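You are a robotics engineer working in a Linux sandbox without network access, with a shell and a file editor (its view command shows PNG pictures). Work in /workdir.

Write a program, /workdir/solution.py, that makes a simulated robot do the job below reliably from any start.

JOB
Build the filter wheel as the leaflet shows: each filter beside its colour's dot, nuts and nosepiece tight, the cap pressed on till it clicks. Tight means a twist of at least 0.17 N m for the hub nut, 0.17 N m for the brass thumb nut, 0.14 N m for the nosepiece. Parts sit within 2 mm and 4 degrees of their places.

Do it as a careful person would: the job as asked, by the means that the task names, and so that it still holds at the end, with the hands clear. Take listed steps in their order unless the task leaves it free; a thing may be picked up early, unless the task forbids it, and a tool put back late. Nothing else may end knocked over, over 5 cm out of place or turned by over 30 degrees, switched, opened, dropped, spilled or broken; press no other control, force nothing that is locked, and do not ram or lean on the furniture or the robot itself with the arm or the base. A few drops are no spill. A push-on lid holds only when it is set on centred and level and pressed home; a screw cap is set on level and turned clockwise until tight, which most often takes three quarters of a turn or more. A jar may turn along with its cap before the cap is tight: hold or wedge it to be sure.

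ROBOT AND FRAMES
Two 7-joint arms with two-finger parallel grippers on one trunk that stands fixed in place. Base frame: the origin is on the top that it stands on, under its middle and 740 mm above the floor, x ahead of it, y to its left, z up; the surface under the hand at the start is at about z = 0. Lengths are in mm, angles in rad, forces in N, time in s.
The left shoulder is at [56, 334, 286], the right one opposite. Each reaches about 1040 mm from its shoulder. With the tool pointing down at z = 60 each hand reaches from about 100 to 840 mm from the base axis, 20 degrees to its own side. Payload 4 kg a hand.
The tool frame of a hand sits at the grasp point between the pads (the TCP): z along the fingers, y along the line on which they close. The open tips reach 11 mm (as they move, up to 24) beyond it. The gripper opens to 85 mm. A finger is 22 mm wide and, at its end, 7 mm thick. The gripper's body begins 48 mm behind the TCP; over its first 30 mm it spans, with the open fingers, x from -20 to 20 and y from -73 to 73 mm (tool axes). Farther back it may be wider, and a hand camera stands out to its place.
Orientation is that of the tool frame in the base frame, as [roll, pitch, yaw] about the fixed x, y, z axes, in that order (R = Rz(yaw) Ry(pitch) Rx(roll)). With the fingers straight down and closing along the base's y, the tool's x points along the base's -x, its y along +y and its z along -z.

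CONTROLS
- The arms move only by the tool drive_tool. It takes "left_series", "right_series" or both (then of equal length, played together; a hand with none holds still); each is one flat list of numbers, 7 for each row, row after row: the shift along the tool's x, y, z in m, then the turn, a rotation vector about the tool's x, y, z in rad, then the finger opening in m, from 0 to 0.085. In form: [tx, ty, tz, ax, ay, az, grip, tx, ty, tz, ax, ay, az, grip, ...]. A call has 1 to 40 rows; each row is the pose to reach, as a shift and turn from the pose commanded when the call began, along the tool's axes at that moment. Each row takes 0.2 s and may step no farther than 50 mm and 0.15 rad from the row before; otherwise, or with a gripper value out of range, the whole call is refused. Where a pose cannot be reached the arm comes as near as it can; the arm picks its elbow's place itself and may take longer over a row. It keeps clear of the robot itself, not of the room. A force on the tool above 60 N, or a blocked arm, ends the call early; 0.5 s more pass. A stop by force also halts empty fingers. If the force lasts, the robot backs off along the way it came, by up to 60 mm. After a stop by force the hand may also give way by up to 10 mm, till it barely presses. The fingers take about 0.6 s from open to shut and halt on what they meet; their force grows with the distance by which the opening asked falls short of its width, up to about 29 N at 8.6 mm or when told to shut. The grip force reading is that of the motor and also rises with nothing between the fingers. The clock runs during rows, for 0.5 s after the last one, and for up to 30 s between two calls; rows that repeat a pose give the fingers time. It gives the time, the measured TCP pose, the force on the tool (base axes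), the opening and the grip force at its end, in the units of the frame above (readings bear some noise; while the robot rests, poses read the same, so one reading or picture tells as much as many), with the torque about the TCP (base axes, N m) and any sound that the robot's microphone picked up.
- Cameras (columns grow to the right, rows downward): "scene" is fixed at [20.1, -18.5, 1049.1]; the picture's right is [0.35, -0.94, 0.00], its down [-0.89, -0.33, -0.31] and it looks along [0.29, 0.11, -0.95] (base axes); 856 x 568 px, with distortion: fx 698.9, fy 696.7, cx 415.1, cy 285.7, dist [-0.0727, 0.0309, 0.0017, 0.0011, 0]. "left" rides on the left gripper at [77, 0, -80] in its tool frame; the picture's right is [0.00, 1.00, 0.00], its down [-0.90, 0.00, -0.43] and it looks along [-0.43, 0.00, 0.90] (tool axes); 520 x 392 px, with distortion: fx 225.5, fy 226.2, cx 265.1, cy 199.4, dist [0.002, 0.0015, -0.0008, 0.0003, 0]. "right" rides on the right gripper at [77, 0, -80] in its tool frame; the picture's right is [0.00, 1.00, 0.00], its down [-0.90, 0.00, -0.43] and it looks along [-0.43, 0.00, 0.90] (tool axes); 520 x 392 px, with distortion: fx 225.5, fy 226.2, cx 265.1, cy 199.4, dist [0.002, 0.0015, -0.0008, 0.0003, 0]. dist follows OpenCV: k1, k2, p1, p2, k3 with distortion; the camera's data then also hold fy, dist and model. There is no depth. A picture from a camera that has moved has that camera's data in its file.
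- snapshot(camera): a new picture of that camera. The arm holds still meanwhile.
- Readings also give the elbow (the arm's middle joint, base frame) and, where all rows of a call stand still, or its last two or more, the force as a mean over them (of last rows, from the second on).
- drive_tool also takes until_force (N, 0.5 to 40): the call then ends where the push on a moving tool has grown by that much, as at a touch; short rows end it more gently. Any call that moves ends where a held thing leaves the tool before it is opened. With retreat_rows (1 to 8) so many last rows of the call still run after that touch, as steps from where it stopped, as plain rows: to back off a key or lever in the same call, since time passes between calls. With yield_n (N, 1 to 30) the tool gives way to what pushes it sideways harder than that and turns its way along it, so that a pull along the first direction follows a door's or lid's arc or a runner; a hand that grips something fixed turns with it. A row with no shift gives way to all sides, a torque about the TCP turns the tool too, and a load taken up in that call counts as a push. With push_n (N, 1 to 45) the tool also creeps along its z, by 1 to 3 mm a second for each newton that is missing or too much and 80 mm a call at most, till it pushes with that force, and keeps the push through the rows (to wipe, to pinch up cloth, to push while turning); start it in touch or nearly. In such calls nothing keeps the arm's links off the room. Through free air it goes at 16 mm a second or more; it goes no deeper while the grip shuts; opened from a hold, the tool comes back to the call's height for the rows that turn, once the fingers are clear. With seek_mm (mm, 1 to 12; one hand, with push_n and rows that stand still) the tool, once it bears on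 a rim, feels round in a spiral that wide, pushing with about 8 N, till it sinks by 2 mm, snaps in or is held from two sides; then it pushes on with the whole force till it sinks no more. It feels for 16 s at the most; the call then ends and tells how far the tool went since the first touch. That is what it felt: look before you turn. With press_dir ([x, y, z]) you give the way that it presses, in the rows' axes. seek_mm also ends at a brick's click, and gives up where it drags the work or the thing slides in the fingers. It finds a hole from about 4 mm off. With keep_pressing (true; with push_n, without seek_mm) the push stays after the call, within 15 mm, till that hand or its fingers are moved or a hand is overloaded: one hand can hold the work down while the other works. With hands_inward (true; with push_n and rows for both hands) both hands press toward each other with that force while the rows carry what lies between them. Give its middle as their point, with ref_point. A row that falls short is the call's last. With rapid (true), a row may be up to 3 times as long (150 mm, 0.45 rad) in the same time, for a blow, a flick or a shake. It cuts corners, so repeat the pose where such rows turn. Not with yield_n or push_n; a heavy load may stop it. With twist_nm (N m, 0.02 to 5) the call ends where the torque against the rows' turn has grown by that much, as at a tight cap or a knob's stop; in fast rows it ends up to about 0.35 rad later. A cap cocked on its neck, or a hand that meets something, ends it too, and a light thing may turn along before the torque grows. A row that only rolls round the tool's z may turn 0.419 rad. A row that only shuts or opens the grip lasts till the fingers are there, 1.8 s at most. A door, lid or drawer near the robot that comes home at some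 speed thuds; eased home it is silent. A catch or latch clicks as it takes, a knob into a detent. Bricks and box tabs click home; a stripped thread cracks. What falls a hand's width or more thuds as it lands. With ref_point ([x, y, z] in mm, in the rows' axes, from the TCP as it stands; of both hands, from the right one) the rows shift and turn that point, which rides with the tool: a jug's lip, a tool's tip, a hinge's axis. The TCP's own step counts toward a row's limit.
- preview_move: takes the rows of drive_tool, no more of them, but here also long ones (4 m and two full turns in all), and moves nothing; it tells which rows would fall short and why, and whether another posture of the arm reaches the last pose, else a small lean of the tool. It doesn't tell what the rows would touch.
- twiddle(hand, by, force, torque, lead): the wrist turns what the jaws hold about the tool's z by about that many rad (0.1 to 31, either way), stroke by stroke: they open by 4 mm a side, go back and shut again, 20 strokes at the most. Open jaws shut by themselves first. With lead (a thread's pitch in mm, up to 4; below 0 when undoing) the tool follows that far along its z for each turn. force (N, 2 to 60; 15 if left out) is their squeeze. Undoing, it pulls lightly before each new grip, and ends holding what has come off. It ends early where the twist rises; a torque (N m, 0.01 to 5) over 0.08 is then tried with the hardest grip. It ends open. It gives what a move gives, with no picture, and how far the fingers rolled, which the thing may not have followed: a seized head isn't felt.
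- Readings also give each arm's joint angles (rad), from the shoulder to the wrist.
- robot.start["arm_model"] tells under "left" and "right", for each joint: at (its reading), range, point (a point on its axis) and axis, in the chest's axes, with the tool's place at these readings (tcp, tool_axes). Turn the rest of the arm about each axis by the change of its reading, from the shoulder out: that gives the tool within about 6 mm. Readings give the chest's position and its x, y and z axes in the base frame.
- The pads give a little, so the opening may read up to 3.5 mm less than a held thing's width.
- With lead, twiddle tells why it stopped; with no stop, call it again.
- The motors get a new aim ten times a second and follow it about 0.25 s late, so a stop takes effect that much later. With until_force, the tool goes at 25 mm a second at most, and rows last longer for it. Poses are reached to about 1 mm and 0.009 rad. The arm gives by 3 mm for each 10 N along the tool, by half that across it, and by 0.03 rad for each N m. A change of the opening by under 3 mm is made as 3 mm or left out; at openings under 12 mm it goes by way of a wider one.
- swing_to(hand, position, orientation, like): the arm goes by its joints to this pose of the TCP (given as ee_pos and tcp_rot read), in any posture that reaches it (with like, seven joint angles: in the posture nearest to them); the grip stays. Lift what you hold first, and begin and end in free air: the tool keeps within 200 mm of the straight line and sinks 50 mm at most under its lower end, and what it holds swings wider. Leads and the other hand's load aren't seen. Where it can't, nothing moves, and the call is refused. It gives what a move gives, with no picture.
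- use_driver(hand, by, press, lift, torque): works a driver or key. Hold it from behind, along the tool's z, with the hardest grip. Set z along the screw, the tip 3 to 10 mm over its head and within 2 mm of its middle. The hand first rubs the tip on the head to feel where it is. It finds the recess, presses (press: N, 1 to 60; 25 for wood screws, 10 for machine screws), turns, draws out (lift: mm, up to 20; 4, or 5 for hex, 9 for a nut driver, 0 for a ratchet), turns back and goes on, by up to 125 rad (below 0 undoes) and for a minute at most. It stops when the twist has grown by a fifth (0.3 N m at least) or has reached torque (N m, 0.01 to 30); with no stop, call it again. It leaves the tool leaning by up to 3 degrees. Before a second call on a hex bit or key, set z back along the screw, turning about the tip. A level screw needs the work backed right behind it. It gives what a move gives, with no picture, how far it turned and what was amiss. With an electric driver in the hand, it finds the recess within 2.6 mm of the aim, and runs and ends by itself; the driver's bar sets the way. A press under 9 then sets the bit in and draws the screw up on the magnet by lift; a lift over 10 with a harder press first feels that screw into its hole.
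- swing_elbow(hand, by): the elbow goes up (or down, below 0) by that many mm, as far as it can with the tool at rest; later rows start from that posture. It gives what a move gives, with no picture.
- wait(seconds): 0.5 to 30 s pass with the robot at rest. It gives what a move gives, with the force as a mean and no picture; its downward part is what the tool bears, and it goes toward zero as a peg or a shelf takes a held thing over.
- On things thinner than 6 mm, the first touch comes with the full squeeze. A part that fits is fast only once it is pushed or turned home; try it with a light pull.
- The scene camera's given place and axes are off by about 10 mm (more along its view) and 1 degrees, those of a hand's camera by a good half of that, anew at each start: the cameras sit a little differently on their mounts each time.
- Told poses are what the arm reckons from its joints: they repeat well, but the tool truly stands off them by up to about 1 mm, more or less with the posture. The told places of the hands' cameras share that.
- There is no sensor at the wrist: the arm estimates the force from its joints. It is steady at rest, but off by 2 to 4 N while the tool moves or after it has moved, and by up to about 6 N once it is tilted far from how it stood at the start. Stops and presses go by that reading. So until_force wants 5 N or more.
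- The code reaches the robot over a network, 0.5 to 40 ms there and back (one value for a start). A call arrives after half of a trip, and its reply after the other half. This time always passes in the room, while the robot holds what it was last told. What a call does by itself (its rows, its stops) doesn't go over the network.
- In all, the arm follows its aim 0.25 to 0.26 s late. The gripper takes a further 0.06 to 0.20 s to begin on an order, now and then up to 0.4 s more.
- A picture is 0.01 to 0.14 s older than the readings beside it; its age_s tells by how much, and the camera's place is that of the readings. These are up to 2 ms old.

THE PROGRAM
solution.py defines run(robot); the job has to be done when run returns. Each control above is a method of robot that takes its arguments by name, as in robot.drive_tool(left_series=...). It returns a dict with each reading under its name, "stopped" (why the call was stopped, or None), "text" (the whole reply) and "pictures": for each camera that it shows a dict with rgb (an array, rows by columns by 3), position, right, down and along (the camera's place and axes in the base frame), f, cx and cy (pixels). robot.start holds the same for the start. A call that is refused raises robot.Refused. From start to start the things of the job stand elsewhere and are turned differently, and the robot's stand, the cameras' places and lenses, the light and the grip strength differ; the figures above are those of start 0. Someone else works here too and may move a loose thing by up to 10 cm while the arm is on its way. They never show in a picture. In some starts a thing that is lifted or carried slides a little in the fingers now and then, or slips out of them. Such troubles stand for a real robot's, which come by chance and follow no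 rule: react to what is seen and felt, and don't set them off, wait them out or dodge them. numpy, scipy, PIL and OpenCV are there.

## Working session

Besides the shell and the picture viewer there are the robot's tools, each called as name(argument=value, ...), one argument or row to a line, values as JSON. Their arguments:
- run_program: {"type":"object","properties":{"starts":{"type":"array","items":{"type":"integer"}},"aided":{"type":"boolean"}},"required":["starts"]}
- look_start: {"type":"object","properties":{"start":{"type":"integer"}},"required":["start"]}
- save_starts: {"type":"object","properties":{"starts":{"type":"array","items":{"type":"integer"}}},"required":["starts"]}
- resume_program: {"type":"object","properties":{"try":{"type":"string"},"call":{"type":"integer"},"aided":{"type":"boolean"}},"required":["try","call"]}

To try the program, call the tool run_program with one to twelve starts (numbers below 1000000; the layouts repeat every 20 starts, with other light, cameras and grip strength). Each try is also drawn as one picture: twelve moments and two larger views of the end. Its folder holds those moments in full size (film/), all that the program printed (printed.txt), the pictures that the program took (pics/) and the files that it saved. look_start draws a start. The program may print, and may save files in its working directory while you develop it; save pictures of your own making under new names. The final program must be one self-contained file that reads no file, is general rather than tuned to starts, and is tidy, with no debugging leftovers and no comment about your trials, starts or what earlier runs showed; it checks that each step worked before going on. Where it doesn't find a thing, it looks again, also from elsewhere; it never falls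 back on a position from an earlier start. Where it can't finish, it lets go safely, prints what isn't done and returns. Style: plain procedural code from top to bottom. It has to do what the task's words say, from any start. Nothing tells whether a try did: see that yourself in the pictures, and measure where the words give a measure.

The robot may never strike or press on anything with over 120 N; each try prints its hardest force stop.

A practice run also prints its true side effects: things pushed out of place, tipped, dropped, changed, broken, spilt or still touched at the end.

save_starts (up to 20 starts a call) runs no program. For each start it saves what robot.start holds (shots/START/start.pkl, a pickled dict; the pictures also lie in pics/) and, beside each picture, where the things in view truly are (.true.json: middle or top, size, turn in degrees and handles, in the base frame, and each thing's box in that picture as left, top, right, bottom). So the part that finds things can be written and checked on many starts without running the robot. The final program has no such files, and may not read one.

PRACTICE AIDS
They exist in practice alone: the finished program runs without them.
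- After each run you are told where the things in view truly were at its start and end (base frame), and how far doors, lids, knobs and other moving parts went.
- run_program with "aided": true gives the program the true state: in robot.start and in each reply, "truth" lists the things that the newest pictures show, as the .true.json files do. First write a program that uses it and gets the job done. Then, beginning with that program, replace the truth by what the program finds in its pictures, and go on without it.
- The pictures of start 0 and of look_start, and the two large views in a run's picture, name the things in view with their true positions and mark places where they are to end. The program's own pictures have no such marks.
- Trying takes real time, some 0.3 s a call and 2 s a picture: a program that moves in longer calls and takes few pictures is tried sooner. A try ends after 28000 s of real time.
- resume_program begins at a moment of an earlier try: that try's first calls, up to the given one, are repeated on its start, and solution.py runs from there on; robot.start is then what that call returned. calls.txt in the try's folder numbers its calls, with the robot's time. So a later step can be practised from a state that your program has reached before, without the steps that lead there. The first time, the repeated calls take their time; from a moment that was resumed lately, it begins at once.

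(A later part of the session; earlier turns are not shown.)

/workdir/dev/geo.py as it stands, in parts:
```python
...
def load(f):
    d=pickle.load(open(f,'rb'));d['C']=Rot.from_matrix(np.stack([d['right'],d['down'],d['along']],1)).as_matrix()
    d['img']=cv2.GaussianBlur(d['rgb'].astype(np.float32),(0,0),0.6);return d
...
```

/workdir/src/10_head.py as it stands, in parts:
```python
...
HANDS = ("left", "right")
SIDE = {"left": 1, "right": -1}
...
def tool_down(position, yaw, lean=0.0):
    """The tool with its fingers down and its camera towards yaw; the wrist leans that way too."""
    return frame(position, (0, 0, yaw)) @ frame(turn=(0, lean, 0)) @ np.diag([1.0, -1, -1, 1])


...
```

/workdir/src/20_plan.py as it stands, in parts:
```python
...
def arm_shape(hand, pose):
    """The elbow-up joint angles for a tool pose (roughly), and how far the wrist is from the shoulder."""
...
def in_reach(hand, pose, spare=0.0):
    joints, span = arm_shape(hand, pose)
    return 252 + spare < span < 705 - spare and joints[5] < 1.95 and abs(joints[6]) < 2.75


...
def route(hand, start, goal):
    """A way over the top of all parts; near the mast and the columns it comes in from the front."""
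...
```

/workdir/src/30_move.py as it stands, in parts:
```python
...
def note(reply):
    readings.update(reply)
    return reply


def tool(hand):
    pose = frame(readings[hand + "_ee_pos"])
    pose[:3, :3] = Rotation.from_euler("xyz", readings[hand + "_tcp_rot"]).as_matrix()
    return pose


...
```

```bash
cd /workdir && ls -la . src dev && cat src/10_head.py src/20_plan.py src/30_move.py
```

```text
.:
total 56
drwxr-xr-x  9 agent agent  4096 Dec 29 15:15 .
drwxr-xr-x 22 root  root   4096 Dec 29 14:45 ..
drwxr-xr-x  2 agent agent  4096 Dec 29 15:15 dev
drwxr-xr-x  2 agent agent  4096 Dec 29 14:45 pics
drwxr-xr-x 11 agent agent  4096 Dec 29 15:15 runs
drwxr-xr-x 22 agent agent  4096 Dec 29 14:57 shots
-rw-r--r--  1 agent agent 16511 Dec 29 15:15 solution.py
drwxr-xr-x  2 agent agent  4096 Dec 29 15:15 src
drwxr-xr-x  3 agent agent  4096 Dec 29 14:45 start0
drwxr-xr-x  2 agent agent  4096 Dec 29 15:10 v

dev:
total 92
drwxr-xr-x 2 agent agent 4096 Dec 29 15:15 .
drwxr-xr-x 9 agent agent 4096 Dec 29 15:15 ..
-rw-r--r-- 1 agent agent 1472 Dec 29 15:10 G.pkl
-rw-r--r-- 1 agent agent  768 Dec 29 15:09 crop.py
-rw-r--r-- 1 agent agent  634 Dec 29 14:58 e1.py
-rw-r--r-- 1 agent agent 1276 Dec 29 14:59 e2.py
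-rw-r--r-- 1 agent agent 1923 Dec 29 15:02 e3.py
-rw-r--r-- 1 agent agent 2060 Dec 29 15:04 e4.py
-rw-r--r-- 1 agent agent 1274 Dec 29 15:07 e5.py
-rw-r--r-- 1 agent agent 1103 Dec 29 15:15 e6.py
-rw-r--r-- 1 agent agent  692 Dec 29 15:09 g1.py
-rw-r--r-- 1 agent agent 3545 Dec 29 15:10 g2.py
-rw-r--r-- 1 agent agent 5112 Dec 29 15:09 geo.py
-rw-r--r-- 1 agent agent 1607 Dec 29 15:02 kin.py
-rw-r--r-- 1 agent agent 1753 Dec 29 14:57 lib0.py
-rw-r--r-- 1 agent agent  685 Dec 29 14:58 mont.py
-rw-r--r-- 1 agent agent 1045 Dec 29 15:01 ortho.py
-rw-r--r-- 1 agent agent 1486 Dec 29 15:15 rec.py
-rw-r--r-- 1 agent agent  688 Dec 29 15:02 t1.py
-rw-r--r-- 1 agent agent  997 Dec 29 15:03 t2.py
-rw-r--r-- 1 agent agent  994 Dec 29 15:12 t3.py
-rw-r--r-- 1 agent agent 1786 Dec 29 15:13 t4.py

src:
total 28
drwxr-xr-x 2 agent agent 4096 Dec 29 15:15 .
drwxr-xr-x 9 agent agent 4096 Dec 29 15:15 ..
-rw-r--r-- 1 agent agent 4134 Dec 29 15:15 10_head.py
-rw-r--r-- 1 agent agent 6707 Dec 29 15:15 20_plan.py
-rw-r--r-- 1 agent agent 3081 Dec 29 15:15 30_move.py
"""Builds the filter wheel with two arms and their hand cameras.

Lengths are in mm, angles in rad. A pose is a 4 x 4 matrix in the base frame. A part's own
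frame has its origin in the middle of its foot; the keyed parts have the shaft's flat towards +y.
"""
import cv2
import numpy as np
from scipy.spatial.transform import Rotation

# ---------------------------------------------------------------- the robot

HANDS = ("left", "right")
SIDE = {"left": 1, "right": -1}
SHOULDER = {hand: np.array([60.0, 335.0 * SIDE[hand], 286.0]) for hand in HANDS}
UPPER_ARM, FOREARM, WRIST_TO_TCP = 421.0, 314.0, 309.0
# The robot's columns and mast as upright cylinders: x, y, radius, bottom, top.
ROBOT_BULK = np.array([(60, 332, 52, 0, 350), (60, -332, 52, 0, 350), (0, 0, 53, 0, 75),
                       (44, 0, 38, 75, 108), (0, 0, 32, 75, 200), (-40, 0, 32, 200, 330),
                       (-75, 0, 32, 330, 480)], float)

# ---------------------------------------------------------------- the parts

FILTERS = {"red filter": -90, "orange filter": -30, "yellow filter": 30,
           "green filter": 90, "blue filter": 150, "purple filter": 210}
HUE = {"red filter": 2.5, "orange filter": 23, "yellow filter": 47, "green filter": 123,
       "blue filter": -138, "purple filter": -86, "cap": 47, "thumb nut": 40, "cover": 3}
# Each part as upright cylinders in its own frame: x, y, radius, top.
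BULK = {
    "base": [(x, 0, 68, 18) for x in (-14, 14)] + [(x, y, 30, 18) for x in (-56, 56) for y in (-42, 42)]
    + [(x, 0, 7, 61) for x in (-72, 0, 72)],
    "carousel": [(0, 0, 58, 6), (0, 0, 11, 18)],
    "keeper": [(0, 0, 56, 3), (0, 0, 11, 13)],
    "cover": [(0, 0, 63, 28), (0, 0, 17, 48.5), (0, -40, 18, 33.5), (72, 0, 9, 28), (-72, 0, 9, 28)],
    "hub nut": [(0, 0, 11, 11)],
    "thumb nut": [(0, 0, 11, 12)],
    "nosepiece": [(0, 0, 18, 12), (0, 0, 15.5, 40)],
    "cap": [(0, 0, 19, 14)],
    **{name: [(0, 0, 14, 16.5)] for name in FILTERS},
}
# Where the fingers take a part: its width there, and the height of their tips over its foot.
GRIP = {"carousel": (22, 7.5), "keeper": (22, 4), "cover": (34, 35), "hub nut": (22, 2),
        "thumb nut": (22, 2.5), "nosepiece": (30, 25), "cap": (38, 3),
        **{name: (28, 6.5) for name in FILTERS}}

# ---------------------------------------------------------------- what the program knows

readings = {}                                     # the robot's newest readings
opening = {hand: 85.0 for hand in HANDS}          # the opening asked of each gripper
mount = {hand: np.eye(4) for hand in HANDS}       # how each camera sits off its told place
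balance = {}                                      # the gains that make the table grey, by camera
held = {hand: None for hand in HANDS}             # (name, pose in the tool frame)
things = []                                       # the parts on the table: name, pose, score
fitted = []                                       # the parts on the base: (name, pose on the base)


# ---------------------------------------------------------------- geometry

def wrap(angle):
    return (angle + np.pi) % (2 * np.pi) - np.pi


def frame(position=(0, 0, 0), turn=(0, 0, 0)):
    pose = np.eye(4)
    pose[:3, :3] = cv2.Rodrigues(np.array(turn, float))[0]
    pose[:3, 3] = position
    return pose


def upright(x, y, z=0.0, yaw=0.0):
    return frame((x, y, z), (0, 0, yaw))


def shifted(pose, shift):
    return frame(shift) @ pose


def apply(pose, points):
    return points @ pose[:3, :3].T + pose[:3, 3]


def heading(pose):
    return np.arctan2(pose[1, 0], pose[0, 0])


def turn_of(pose):
    return Rotation.from_matrix(pose[:3, :3]).as_rotvec()


def apart(one, other):
    return np.linalg.norm(one[:2, 3] - other[:2, 3])


def tool_down(position, yaw, lean=0.0):
    """The tool with its fingers down and its camera towards yaw; the wrist leans that way too."""
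    return frame(position, (0, 0, yaw)) @ frame(turn=(0, lean, 0)) @ np.diag([1.0, -1, -1, 1])


def tip_reach(width):
    """How far the finger tips stand beyond the TCP at this opening."""
    return np.sqrt(57.5 ** 2 - (width / 2 - 5.5) ** 2) - 33


# ---------------------------------------------------------------- reach and clearance

def arm_shape(hand, pose):
    """The elbow-up joint angles for a tool pose (roughly), and how far the wrist is from the shoulder."""
    wrist = pose[:3, 3] - WRIST_TO_TCP * pose[:3, 2] - SHOULDER[hand]
    span, bearing = np.linalg.norm(wrist), np.arctan2(wrist[1], wrist[0])
    side = np.clip(span, 110, 730)
    bend = np.pi - np.arccos((UPPER_ARM ** 2 + FOREARM ** 2 - side ** 2) / (2 * UPPER_ARM * FOREARM))
    lift = np.arccos(wrist[2] / span) - np.arccos((UPPER_ARM ** 2 + side ** 2 - FOREARM ** 2) / (2 * UPPER_ARM * side))
    forearm = [np.sin(lift + bend) * np.cos(bearing), np.sin(lift + bend) * np.sin(bearing), np.cos(lift + bend)]
    flex = np.arccos(np.clip(pose[:3, 2] @ forearm, -1, 1))
    return np.array([-SIDE[hand] * bearing, lift, 0, bend, 0, flex, -SIDE[hand] * twist(hand, pose)]), span


def twist(hand, pose):
    """How far the wrist is rolled from its middle, where the camera faces away from the shoulder."""
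    wrist = pose[:3, 3] - WRIST_TO_TCP * pose[:3, 2] - SHOULDER[hand]
    return wrap(heading(pose) - np.arctan2(wrist[1], wrist[0]))


def in_reach(hand, pose, spare=0.0):
    joints, span = arm_shape(hand, pose)
    return 252 + spare < span < 705 - spare and joints[5] < 1.95 and abs(joints[6]) < 2.75


def hand_balls(width):
    """The gripper, its camera and the wrist as balls in the tool frame: x, y, z, radius."""
    tip, half = tip_reach(width), width / 2
    balls = [(0, 0, -80, 40), (0, 0, -130, 46), (0, 0, -190, 46), (0, 0, -250, 46), (0, 0, -309, 52),
             (80, 0, -84, 25), (48, 0, -92, 18), (50, 22, -168, 36), (50, -22, -168, 36)]
    for sign in (1, -1):
        balls += [(x, sign * (half + 3.5), tip - back, 5.5) for x in (-6, 6) for back in (5.5, 16, 27)]
        balls += [(0, sign * (half + 12), tip - 45, 16), (0, sign * (0.45 * half + 35), -48, 20)]
    return np.array(balls, float)


def part_balls(name, grasp):
    """The lower rim of a held part as balls in the tool frame."""
    angles = np.arange(12) * np.pi / 6
    rims = [np.stack([x + (radius - 3) * np.cos(angles), y + (radius - 3) * np.sin(angles), 3 + 0 * angles], 1)
            for x, y, radius, _ in BULK[name]]
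    centres = apply(grasp, np.vstack(rims))
    return np.c_[centres, np.full(len(centres), 3.0)]


def bulk_of(name, pose):
    bulk = np.array(BULK[name], float)
    feet = apply(pose, np.c_[bulk[:, :2], np.zeros(len(bulk))])
    return np.c_[feet[:, :2], bulk[:, 2], feet[:, 2], feet[:, 2] + bulk[:, 3]]


def obstacles(but=None):
    """All that stands on the table, as upright cylinders."""
    bulk = [ROBOT_BULK]
    for thing in things:
        if thing is not but:
            bulk.append(bulk_of(thing["name"], thing["pose"]))
            if thing["name"] == "base":
                bulk += [bulk_of(name, thing["pose"] @ place) for name, place in fitted]
    return np.vstack(bulk)


def clearance(poses, balls, bulk):
    """The least gap between the balls, carried through the poses, and the cylinders."""
    centres = np.vstack([apply(pose, balls[:, :3]) for pose in poses])[:, None]
    across = np.linalg.norm(centres[..., :2] - bulk[:, :2], axis=2) - bulk[:, 2]
    along = np.maximum(bulk[:, 3] - centres[..., 2], centres[..., 2] - bulk[:, 4])
    gaps = np.hypot(np.maximum(across, 0), np.maximum(along, 0)) + np.minimum(np.maximum(across, along), 0)
    return (gaps.min(1) - np.tile(balls[:, 3], len(poses))).min()


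def trespass(pose):
    """How far the hand reaches into the room's edge: the wall on the right, the leaflet leaning at the back."""
    balls = hand_balls(50)
    centres, radii = apply(pose, balls[:, :3]), balls[:, 3]
    wall = radii - centres[:, 1] - 500
    leaflet = np.minimum(centres[:, 0] + radii - 0.7 * centres[:, 2] - 460, 330 + radii - np.abs(centres[:, 1]))
    return max(wall.max(), leaflet.max(), 0)


def sweep(hand, start, end):
    """Poses from start to end, round the shoulder, with the wrist rolling through its middle."""
    ends = []
    for pose in (start, end):
        out = pose[:2, 3] - SHOULDER[hand][:2]
        bearing = np.arctan2(out[1], out[0])
        yaw = bearing + wrap(heading(pose) - twist(hand, pose) - bearing) + twist(hand, pose)
        lean = turn_of(np.linalg.inv(tool_down((0, 0, 0), yaw)) @ pose)
        ends.append(np.r_[np.linalg.norm(out), bearing, pose[2, 3], yaw, lean])
    change = ends[1] - ends[0]
    length = np.linalg.norm([change[0], change[1] * max(ends[0][0], ends[1][0]), change[2]])
    count = int(np.ceil(max(length / 32, (abs(change[3]) + np.linalg.norm(change[4:])) / 0.12, 1)))
    poses = []
    for step in range(1, count + 1):
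        radius, bearing, z, yaw, *lean = ends[0] + change * step / count
        x, y = SHOULDER[hand][:2] + radius * np.array([np.cos(bearing), np.sin(bearing)])
        poses.append(tool_down((x, y, z), yaw) @ frame(turn=lean))
    return poses


def line(start, end, step=32.0):
    """Poses on the straight way from start to end."""
    shift, turn = end[:3, 3] - start[:3, 3], turn_of(np.linalg.inv(start) @ end)
    count = int(np.ceil(max(np.linalg.norm(shift) / step, np.linalg.norm(turn) / 0.12, 1)))
    return [shifted(start, shift * k / count) @ frame(turn=turn * k / count) for k in range(1, count + 1)]


def route(hand, start, goal):
    """A way over the top of all parts; near the mast and the columns it comes in from the front."""
    balls = hand_balls(opening[hand])
    if held[hand]:
        balls = np.vstack([balls, part_balls(*held[hand])])
    bulk = obstacles()
    ceiling = max([61.0] + list(bulk[len(ROBOT_BULK):, 4])) + 12
    overs = []
    for pose in (start, goal):
        lowest = (apply(pose, balls[:, :3])[:, 2] - balls[:, 3]).min()
        rise = max(ceiling - lowest, 0)
        overs.append([shifted(pose, (0, 0, rise)), shifted(pose, (0.7 * rise, 0, rise)),
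                      shifted(pose, (max(240 - pose[0, 3], 0), 0, rise))])
    best = None
    for leave, arrive in sorted(np.ndindex(3, 3), key=sum):
        first, last = overs[0][leave], overs[1][arrive]
        up = line(start, overs[0][min(leave, 1)]) + (line(overs[0][1], first) if leave == 2 else [])
        down = (line(last, overs[1][1]) if arrive == 2 else []) + line(overs[1][min(arrive, 1)], goal)
        way = up + sweep(hand, first, last) + down
        gap = min(clearance(way, balls, ROBOT_BULK), 20)
        if leave or arrive:
            gap = min(gap, 20 + clearance(way, balls, bulk)) - 1
        gap -= 50 * (not all(in_reach(hand, pose, -6) for pose in way))
        if best is None or gap > best[0]:
            best = gap, way
        if gap >= 19:
            break
    return best[1]


# ---------------------------------------------------------------- moving

def note(reply):
    readings.update(reply)
    return reply


def tool(hand):
    pose = frame(readings[hand + "_ee_pos"])
    pose[:3, :3] = Rotation.from_euler("xyz", readings[hand + "_tcp_rot"]).as_matrix()
    return pose


def rows(hand, poses):
    back = np.linalg.inv(tool(hand))
    series = []
    for pose in poses:
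        step = back @ pose
        series += [*(step[:3, 3] / 1000), *turn_of(step), opening[hand] / 1000]
    return {hand + "_series": [float(value) for value in series]}


def drive(robot, hand, poses, **options):
    """Plays the poses; tells whether the call ran to its end."""
    return not note(robot.drive_tool(**rows(hand, poses), **options))["stopped"]


def straight(robot, hand, goal, step=32.0, **options):
    return drive(robot, hand, line(tool(hand), goal, step), **options)


def set_fingers(robot, hand, width):
    opening[hand] = float(np.clip(width, 0, 85))
    drive(robot, hand, [tool(hand)] * 2)


def raise_elbow(robot, hand):
    """Rolling the wrist lets the elbow wander sideways; this brings it back over the arm's line."""
    pose = tool(hand)
    out = (pose[:3, 3] - WRIST_TO_TCP * pose[:3, 2] - SHOULDER[hand])[:2]
    elbow = (np.array(readings[hand + "_elbow"]) - SHOULDER[hand])[:2]
    if abs(out[0] * elbow[1] - out[1] * elbow[0]) > 70 * np.linalg.norm(out):
        note(robot.swing_elbow(hand=hand, by=150))


def swing(robot, hand, goal):
    """Goes to the goal by the joints, into the elbow-up posture."""
    try:
        note(robot.swing_to(hand=hand, position=goal[:3, 3].tolist(), like=arm_shape(hand, goal)[0].tolist(),
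                            orientation=Rotation.from_matrix(goal[:3, :3]).as_euler("xyz").tolist()))
    except robot.Refused:
        return False
    return is_at(hand, goal)


def is_at(hand, goal):
    error = np.linalg.inv(tool(hand)) @ goal
    return np.linalg.norm(error[:3, 3]) < 5 and np.linalg.norm(turn_of(error)) < 0.04


def travel(robot, hand, goal):
    """Takes the hand over the parts to the goal; tells whether it got there."""
    for _ in range(2):
        start = tool(hand)
        way = [pose for before, pose in zip([start] + (way := route(hand, start, goal)), way)
               if not np.allclose(before, pose, atol=1e-3)] + [goal]
        while way:
            rolled = np.cumsum([abs(wrap(heading(b) - heading(a))) for a, b in zip([tool(hand)] + way, way)])
            count = min(int((rolled < 1.7).sum()) + 2, 38)
            leg, way = way[:count], way[count:]
            if not drive(robot, hand, leg) or not is_at(hand, leg[-1]):
                break
            raise_elbow(robot, hand)
        else:
            return True
        if tool(hand)[2, 3] > 90:
            swing(robot, hand, tool(hand))
    return False


def park(robot, hand):
    """Takes a hand to its own side, out of the other's way."""
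    rest = tool_down((300, 480, 170), 0.4) if hand == "left" else tool_down((340, -410, 170), 0.0)
    return is_at(hand, rest) or travel(robot, hand, rest)
```

```bash
cd /workdir && cat dev/rec.py dev/e6.py dev/geo.py dev/g2.py
```

```text
# ======== development wrapper (not part of the final program) ========
import pickle as _pk, time as _tm, traceback as _tb
_run = run
_log = []
class _Rec:
    def __init__(s, r): s.r = r; s.start = r.start; s.Refused = r.Refused; s._keep('start', {}, r.start)
    def _keep(s, n, kw, rep):
        d = dict(rep)
        d['pictures'] = {c: {**p, 'rgb': cv2.imencode('.png', p['rgb'])[1]} for c, p in rep.get('pictures', {}).items()}
        _log.append((n, kw, d))
    def __getattr__(s, n):
        def f(**kw):
            try: rep = getattr(s.r, n)(**kw)
            except s.Refused as e:
                print('   REFUSED', n, e); _log.append((n, kw, 'refused ' + str(e))); raise
            s._keep(n, kw, rep)
            t = [l for l in rep['text'].split('\n') if not l.startswith(('left_', 'right_', 'chest', 'time_s', 'left joints', 'right joints', 'truth'))]
            if (t or rep['stopped']) and n not in ('snapshot',) and not (n == 'swing_elbow' and not rep['stopped']): print('   #%d %s t=%s' % (len(_log) - 1, n, rep.get('time_s')), ' | '.join(t)[:400])
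            return rep
        return f
def dbg(*a):
    print('[%d]' % (len(_log) - 1), *[np.round(x, 2) if isinstance(x, (np.ndarray, float)) else x for x in a])
def run(robot):
    np.set_printoptions(precision=2, suppress=True, linewidth=170)
    t0 = _tm.process_time()
    try: _run(_Rec(robot))
    finally:
        _pk.dump(_log, open('log.pkl', 'wb')); print('cpu', round(_tm.process_time() - t0, 1))
NAMES={'drive base':'base','filter carousel':'carousel','black keeper plate':'keeper','red wheel cover':'cover','brass thumb nut':'thumb nut','yellow dust cap':'cap'}
def run(robot):
    note(robot.start)
    base=[t for t in robot.start['truth'] if t['name']=='drive base'][0]
    for hand in HANDS:
        dbg(hand,swing(robot,hand,tool_down((330,380*SIDE[hand],200),0)))
    for hand in HANDS:
        s=SIDE[hand]
        for y in (380,240,100,-40):
            ok=travel(robot,hand,tool_down((330,y*s,200),-s*np.pi/2))
            if not ok: dbg('fail',hand,y)
            note(robot.snapshot(camera=hand))
        c=np.array(base['centre'][:2]);out=c-SHOULDER[hand][:2];az=np.arctan2(out[1],out[0])
        for roll,back,z in ((-1.5,10,100),(0,60,100),(0,0,190),(1.5,10,100)):
            T=tool_down((c[0],c[1],z),az+roll*s)@frame((-back,0,0))
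            if not in_reach(hand,T): dbg('no reach',hand,roll)
            ok=travel(robot,hand,T)
            if not ok: dbg('fail',hand,roll)
            note(robot.snapshot(camera=hand))
        dbg(park(robot,hand),readings[hand+'_joint angles'])
import numpy as np,cv2,pickle
from scipy.spatial.transform import Rotation as Rot
from scipy.optimize import least_squares
np.set_printoptions(precision=2,suppress=True,linewidth=160)
def load(f):
    d=pickle.load(open(f,'rb'));d['C']=Rot.from_matrix(np.stack([d['right'],d['down'],d['along']],1)).as_matrix()
    d['img']=cv2.GaussianBlur(d['rgb'].astype(np.float32),(0,0),0.6);return d
def cam(v,m): return v['position']+v['C']@m[:3], v['C']@cv2.Rodrigues(m[3:6]/100)[0]
def proj(v,m,X):
    c,C=cam(v,m);d=(X-c)@C;x=d[...,0]/d[...,2];y=d[...,1]/d[...,2];k1,k2,p1,p2,_=v['dist'];r=x*x+y*y;g=1+k1*r+k2*r*r
    if len(m)>6:g=g*(1+m[6]/100)
    return np.stack([v['cx']+v['f']*(x*g+2*p1*x*y+p2*(r+2*x*x)),v['cy']+v['fy']*(y*g+p1*(r+2*y*y)+2*p2*x*y)],-1)
def Rz(a): return np.array([[np.cos(a),-np.sin(a),0],[np.sin(a),np.cos(a),0],[0,0,1]])
def circ(x,y,r,z,n,sg=1,a0=0,a1=2*np.pi):
    a=a0+(a1-a0)*(np.arange(n)+.5)/n;N=np.stack([np.cos(a),np.sin(a),0*a],1)
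    return np.array([x,y,z])+r*N,sg*N
def fingers(v,uv):
    u,w=uv[:,0],uv[:,1]
    return (u<3)|(u>516)|(w<3)|(w>385)|((w>232)&(np.abs(u-262)>62)&(np.abs(u-262)<150+(w-232)*1.6))
def measure(v,uv,nrm,rng,pol=0):
    t=np.arange(-rng-1,rng+1.01,.5);P=(uv[:,None]+t[None,:,None]*nrm[:,None]).astype(np.float32)
    tn=np.stack([-nrm[:,1],nrm[:,0]],1).astype(np.float32)[:,None]
    pr=sum(cv2.remap(v['img'],(P+k*tn)[...,0],(P+k*tn)[...,1],cv2.INTER_CUBIC) for k in(-.7,.7))/2
    g=pr[:,2:]-pr[:,:-2];G=np.linalg.norm(g,axis=2)/1.73
    G=np.where(np.asarray(pol).reshape(-1,1)*g.sum(2)<0,0,G)
    i=np.clip(G.argmax(1),1,G.shape[1]-2);k=np.arange(len(i));a,b,c=G[k,i-1],G[k,i],G[k,i+1]
    ok=(b>=a)&(b>=c)&(b>4)
    return t[1:-1][i]+.25*(a-c)/np.minimum(a-2*b+c,-1e-6),b*ok
def bundle(sets,G,free,mounts,fixm=False,rngs=(8,4,2,1.5,1.5),quiet=False):
    """sets: list of dict(model,views,pose[x,y,yaw deg],hand); model(G)-> list of (P,N,mode,pol)"""
    def unpack(x):
        g=dict(G);g.update(zip(free,x));i=len(free);ms={}
        for h in mounts:
            if fixm: ms[h]=mounts[h]
            else: ms[h]=x[i:i+len(mounts[h])];i+=len(mounts[h])
        return g,ms,x[i:].reshape(-1,3)
    x=np.r_[[G[k] for k in free],*([] if fixm else list(mounts.values())),np.ravel([s['pose'] for s in sets])]
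    def world(s,g,ps):
        L=s['model'](g);R=Rz(np.radians(ps[2]));t=np.array([ps[0],ps[1],0])
        return (np.vstack([l[0] for l in L])@R.T+t,np.vstack([l[1] for l in L])@R.T,np.concatenate([[l[2]]*len(l[0]) for l in L]),np.concatenate([[l[3]]*len(l[0]) for l in L]),np.concatenate([[i]*len(l[0]) for i,l in enumerate(L)]))
    for rng in rngs:
        g,ms,ps=unpack(x);obs=[]
        for s,p in zip(sets,ps):
            P,N,mode,pol,idx=world(s,g,p);o=[]
            for v in s['views']:
                m=ms[v['hand']];uv=proj(v,m,P);T=proj(v,m,P+.1*np.cross([0,0,1],N))-uv;n=np.stack([T[:,1],-T[:,0]],1);n/=np.linalg.norm(n,axis=1)[:,None]
                n*=np.sign(((proj(v,m,P+.1*N)-uv)*n).sum(1))[:,None]
                d=cam(v,m)[0]-P;face=(d*N).sum(1)/np.abs(d[:,2])
                e,w=measure(v,uv,n,rng,pol)
                ok=(w>0)&~fingers(v,uv)&((mode==0)|(mode*face>0.02))
                o.append((ok,(uv+e[:,None]*n)[ok],n[ok],np.minimum(w[ok]/15,1),pol[ok],idx[ok]))
            obs.append(o)
        def res(x,det=False):
            g,ms,ps=unpack(x);r=[]
            for s,p,o in zip(sets,ps,obs):
                P=world(s,g,p)[0]
                for v,(ok,q,n,w,pol,idx) in zip(s['views'],o):
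                    r.append((((proj(v,ms[v['hand']],P[ok])-q)*n).sum(1)+g.get('bias',0)*pol)*(1 if det else w))
            return r if det else np.concatenate(r+[0.02*(x[:len(free)]-[G[k] for k in free])])
        x=least_squares(res,x,loss='cauchy',f_scale=max(.3,rng/5),max_nfev=12).x
    g,ms,ps=unpack(x);rr=iter(res(x,True))
    for s,p,o in zip(sets,ps,obs):
        s['pose']=p;R=[next(rr) for _ in o];s['obs']=o;s['W']=world(s,g,p)
        if not quiet:
            idx=np.concatenate([a[5] for a in o]);r=np.concatenate(R)
            print(s['model'].__name__,p,'mad/view',np.array([np.median(np.abs(a)) for a in R]),'\n   mad/curve',np.array([np.median(np.abs(r[idx==i])) if (idx==i).any() else -1 for i in range(idx.max()+1)]))
    if not quiet: print({k:round(float(g[k]),2) for k in free},ms)
    return g,ms
def draw(s,ms,ks,out,sc=4,half=110,cols=2,gain=1.3):
    o=[]
    for k in ks:
        v=s['views'][k];m=ms[v['hand']];uv=proj(v,m,s['W'][0]);c=np.clip(((uv.max(0)+uv.min(0))/2).astype(int),half,[520-half,392-half])-half
        im=cv2.resize(cv2.convertScaleAbs(v['rgb'][c[1]:c[1]+2*half,c[0]:c[0]+2*half,::-1].copy(),alpha=gain),None,fx=sc,fy=sc,interpolation=cv2.INTER_CUBIC)
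        for q,ok in zip(uv,s['obs'][k][0]): cv2.circle(im,tuple(int(a) for a in ((q-c+.5)*sc-.5).round()),1,(0,255,0) if ok else (255,0,255),-1)
        o.append(im)
    cv2.imwrite(out,np.vstack([np.hstack(o[i:i+cols]) for i in range(0,len(o),cols)]))
def views(run,tag,n,hand):
    L=[load(f'runs/{run}/{tag}{k}.pkl') for k in (range(n) if isinstance(n,int) else n)]
    for v in L:v['hand']=hand
    return L
exec(open('dev/geo.py').read())
A6=np.radians(np.arange(6)*60+30)
def line(p,q,n,N):
    t=(np.arange(n)+.5)[:,None]/n;return np.array(p)*(1-t)+np.array(q)*t,np.tile(N,(n,1)).astype(float)
def carousel(g):
    return [(*circ(0,0,g['cR'],g['cz'],72),0,-1)]+[(*circ(g['cP']*np.cos(a),g['cP']*np.sin(a),g['cr'],g['cz'],24,-1),0,-1) for a in A6]+[(*circ(g['dP']*np.cos(a),g['dP']*np.sin(a),g['dr'],g['cz'],12),0,1) for a in A6]+[(*circ(0,0,g['Dr'],18,24,-1,2.5,2*np.pi+.64),0,-1),(*line([-3,g['Df'],18],[3,g['Df'],18],8,[0,-1,0]),0,-1),(*circ(0,0,g['hubr'],18,24),1,0)]
def base(g):
    a,b,z=g['ba'],g['bb'],g['bz']
    return [(*circ(0,-g['wy'],g['wo'],g['wz'],40),0,-1),(*circ(0,-g['wy'],g['wi'],g['wz'],40),0,1),(*circ(0,g['dy'],g['ddr'],g['wz'],12),0,-1),(*circ(0,0,g['colr'],g['colz'],24),0,-1)]+\
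      [(*line([-68,s*b,z],[68,s*b,z],30,[0,s,0]),-1,1) for s in(1,-1)]+[(*line([s*a,-54,z],[s*a,54,z],24,[s,0,0]),-1,1) for s in(1,-1)]+\
      [(*line([-68,s*b,g['bz0']],[68,s*b,g['bz0']],30,[0,s,0]),1,1) for s in(1,-1)]+[(*line([s*a,-54,g['bz0']],[s*a,54,g['bz0']],24,[s,0,0]),1,1) for s in(1,-1)]
def keeper(g):
    return [(*circ(0,0,g['kR'],g['kz'],72),-1,1),(*circ(0,0,g['kR'],g['kz0'],72),1,1)]+[(*circ(g['kP']*np.cos(a),g['kP']*np.sin(a),g['kr'],g[k],24,-1),m,1) for a in A6 for k,m in(('kz',-1),('kz0',1))]+[(*circ(0,g['kdy'],g['kdr'],g['kdz'],12),0,-1)]
def cover(g):
    return [(*circ(0,0,g['vR'],g['vz'],90),-1,0),(*circ(0,-g['py'],g['po'],g['pz'],40),0,-1),(*circ(0,-g['py'],g['pi'],g['pz'],40,-1),0,-1),(*circ(0,0,g['knr'],g['knz'],40),0,0)]+\
     [(*circ(s*g['ex'],0,g['er'],g[k],16,-1),m,0) for s in(1,-1) for k,m in(('ez',-1),('ez0',1))]+[(*circ(s*g['ex'],0,g['eR'],g[k],16,1,a-1.5,a+1.5),m,0) for s,a in((1,0),(-1,np.pi)) for k,m in(('ez',-1),('ez0',1))]
def nose(g): return [(*circ(0,0,g['no'],g['nz'],40),0,0),(*circ(0,0,g['ni'],g['nz'],40,-1),0,-1),(*circ(0,0,g['nk'],g['nkz'],40),1,0)]
def filt(g): return [(*circ(0,0,g['fo'],g['fz'],40),-1,0),(*circ(0,0,g['fo'],g['fz0'],40),1,0)]
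def cap(g): return [(*circ(0,0,g['co'],g['capz'],40),-1,0),(*circ(0,0,g['co'],g['capz0'],40),1,0)]
G=dict(cR=58,cz=5,cP=40,cr=12.23,dP=18.8,dr=4.4,Dr=6.2,Df=3.7,hubr=11,bias=0,ba=82,bb=68,bz=16,bz0=0,wy=40,wo=14,wi=12,wz=16,dy=16,ddr=2.5,colr=10,colz=18,
 kR=56,kz=3,kz0=0,kP=40,kr=9.5,kdy=8,kdr=2,kdz=13,vR=63,vz=28,py=40,po=17,pi=13,pz=32,knr=15,knz=48.5,ex=73,er=3.5,eR=8,ez=28,ez0=25,no=16,ni=12,nz=40,nk=18,nkz=6,fo=14,fz=16,fz0=4,co=19,capz=14,capz0=0)
R='005_start2'
mk=lambda m,t,n,h,p:dict(model=m,views=views(R,t,n,h),pose=p)
car=mk(carousel,'carL',7,'L',[429.08,206.5,-5.63]);ms={'L':np.array([2.4,1.2,5.8,1.43,0.02,1.0])}
G,ms=bundle([car],G,['cR','cz','cP','cr','dP','dr','Dr','Df','hubr'],ms,rngs=(4,3,2,1.5))
b=mk(base,'baseL',7,'L',[410,36,3]);k=mk(keeper,'keepL',[0,3,4,5,6],'L',[205,-180,43]);c=mk(cover,'covL',7,'L',[404,-190,-99]);n=mk(nose,'noseL',4,'L',[407,377,0]);f=mk(filt,'filtL',4,'L',[334,175,0])
F={0:['ba','bb','bz','bz0','wy','wo','wi','wz','dy','ddr','colr','colz'],1:['kR','kz','kz0','kP','kr','kdy','kdr','kdz'],2:['vR','vz','py','po','pi','pz','knr','knz','ex','er','eR','ez','ez0'],3:['no','ni','nz','nk','nkz'],4:['fo','fz','fz0']}
for i,s in enumerate([b,k,c,n,f]):
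    G,_=bundle([s],G,F[i],ms,fixm=True,rngs=(6,4,3,2,1.5,1.5))
draw(b,ms,[1],'v/1.png',sc=2,half=150,cols=1);draw(k,ms,[1],'v/2.png',sc=3,half=100,cols=1);draw(c,ms,[1],'v/3.png',sc=2,half=150,cols=1);draw(n,ms,[1],'v/4.png',sc=6,half=50,cols=1);draw(f,ms,[1],'v/5.png',sc=10,half=30,cols=1)
pickle.dump((G,ms),open('dev/G.pkl','wb'))
```

```bash
cd /workdir && python3 - <<'E'
s=open('src/30_move.py').read()
old=s[s.index("        start = tool(hand)\n"):s.index("        while way:")]
new='''        way = [tool(hand)]
        for pose in route(hand, way[0], goal):
            if not np.allclose(way[-1], pose, atol=1e-3):
                way.append(pose)
        way = way[1:] + [goal]
'''
open('src/30_move.py','w').write(s.replace(old,new))
E
cat > mk.sh <<'E'
#!/bin/bash
# usage: mk.sh files... -> solution.py
cat "$@" > solution.py && python3 -m py_compile solution.py && echo ok $(wc -l < solution.py) lines
E
chmod +x mk.sh; ./mk.sh src/10_head.py src/20_plan.py src/30_move.py dev/e6.py dev/rec.py
python3 - <<'E'
import pickle,numpy as np
exec(open('/workdir/solution.py').read())
d=pickle.load(open('/workdir/shots/5/start.pkl','rb'))
note(d)
np.set_printoptions(precision=1,suppress=True)
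for hand in HANDS:
    s=SIDE[hand]
    a=tool_down((330,380*s,200),0)
    for y in (380,240,100,-40):
        g=tool_down((330,y*s,200),-s*np.pi/2)
        w=route(hand,a,g);print(hand,y,len(w),in_reach(hand,g),arm_shape(hand,g));a=g
E
```

```text
ok 377 lines
left 380 16 True (array([-0.2,  0.1,  0. ,  2.2,  0. ,  0.9,  1.7]), np.float64(353.06373362326525))
left 240 7 True (array([0.3, 0.1, 0. , 2.1, 0. , 0.9, 1.2]), np.float64(362.841563220092))
left 100 7 True (array([0.7, 0.3, 0. , 2. , 0. , 0.9, 0.9]), np.float64(421.72740010580293))
left -40 7 True (array([0.9, 0.5, 0. , 1.6, 0. , 1.1, 0.6]), np.float64(513.0828393154462))
right 380 16 True (array([-0.2,  0.1,  0. ,  2.2,  0. ,  0.9,  1.7]), np.float64(353.06373362326525))
right 240 7 True (array([0.3, 0.1, 0. , 2.1, 0. , 0.9, 1.2]), np.float64(362.841563220092))
right 100 7 True (array([0.7, 0.3, 0. , 2. , 0. , 0.9, 0.9]), np.float64(421.72740010580293))
right -40 7 True (array([0.9, 0.5, 0. , 1.6, 0. , 1.1, 0.6]), np.float64(513.0828393154462))
```

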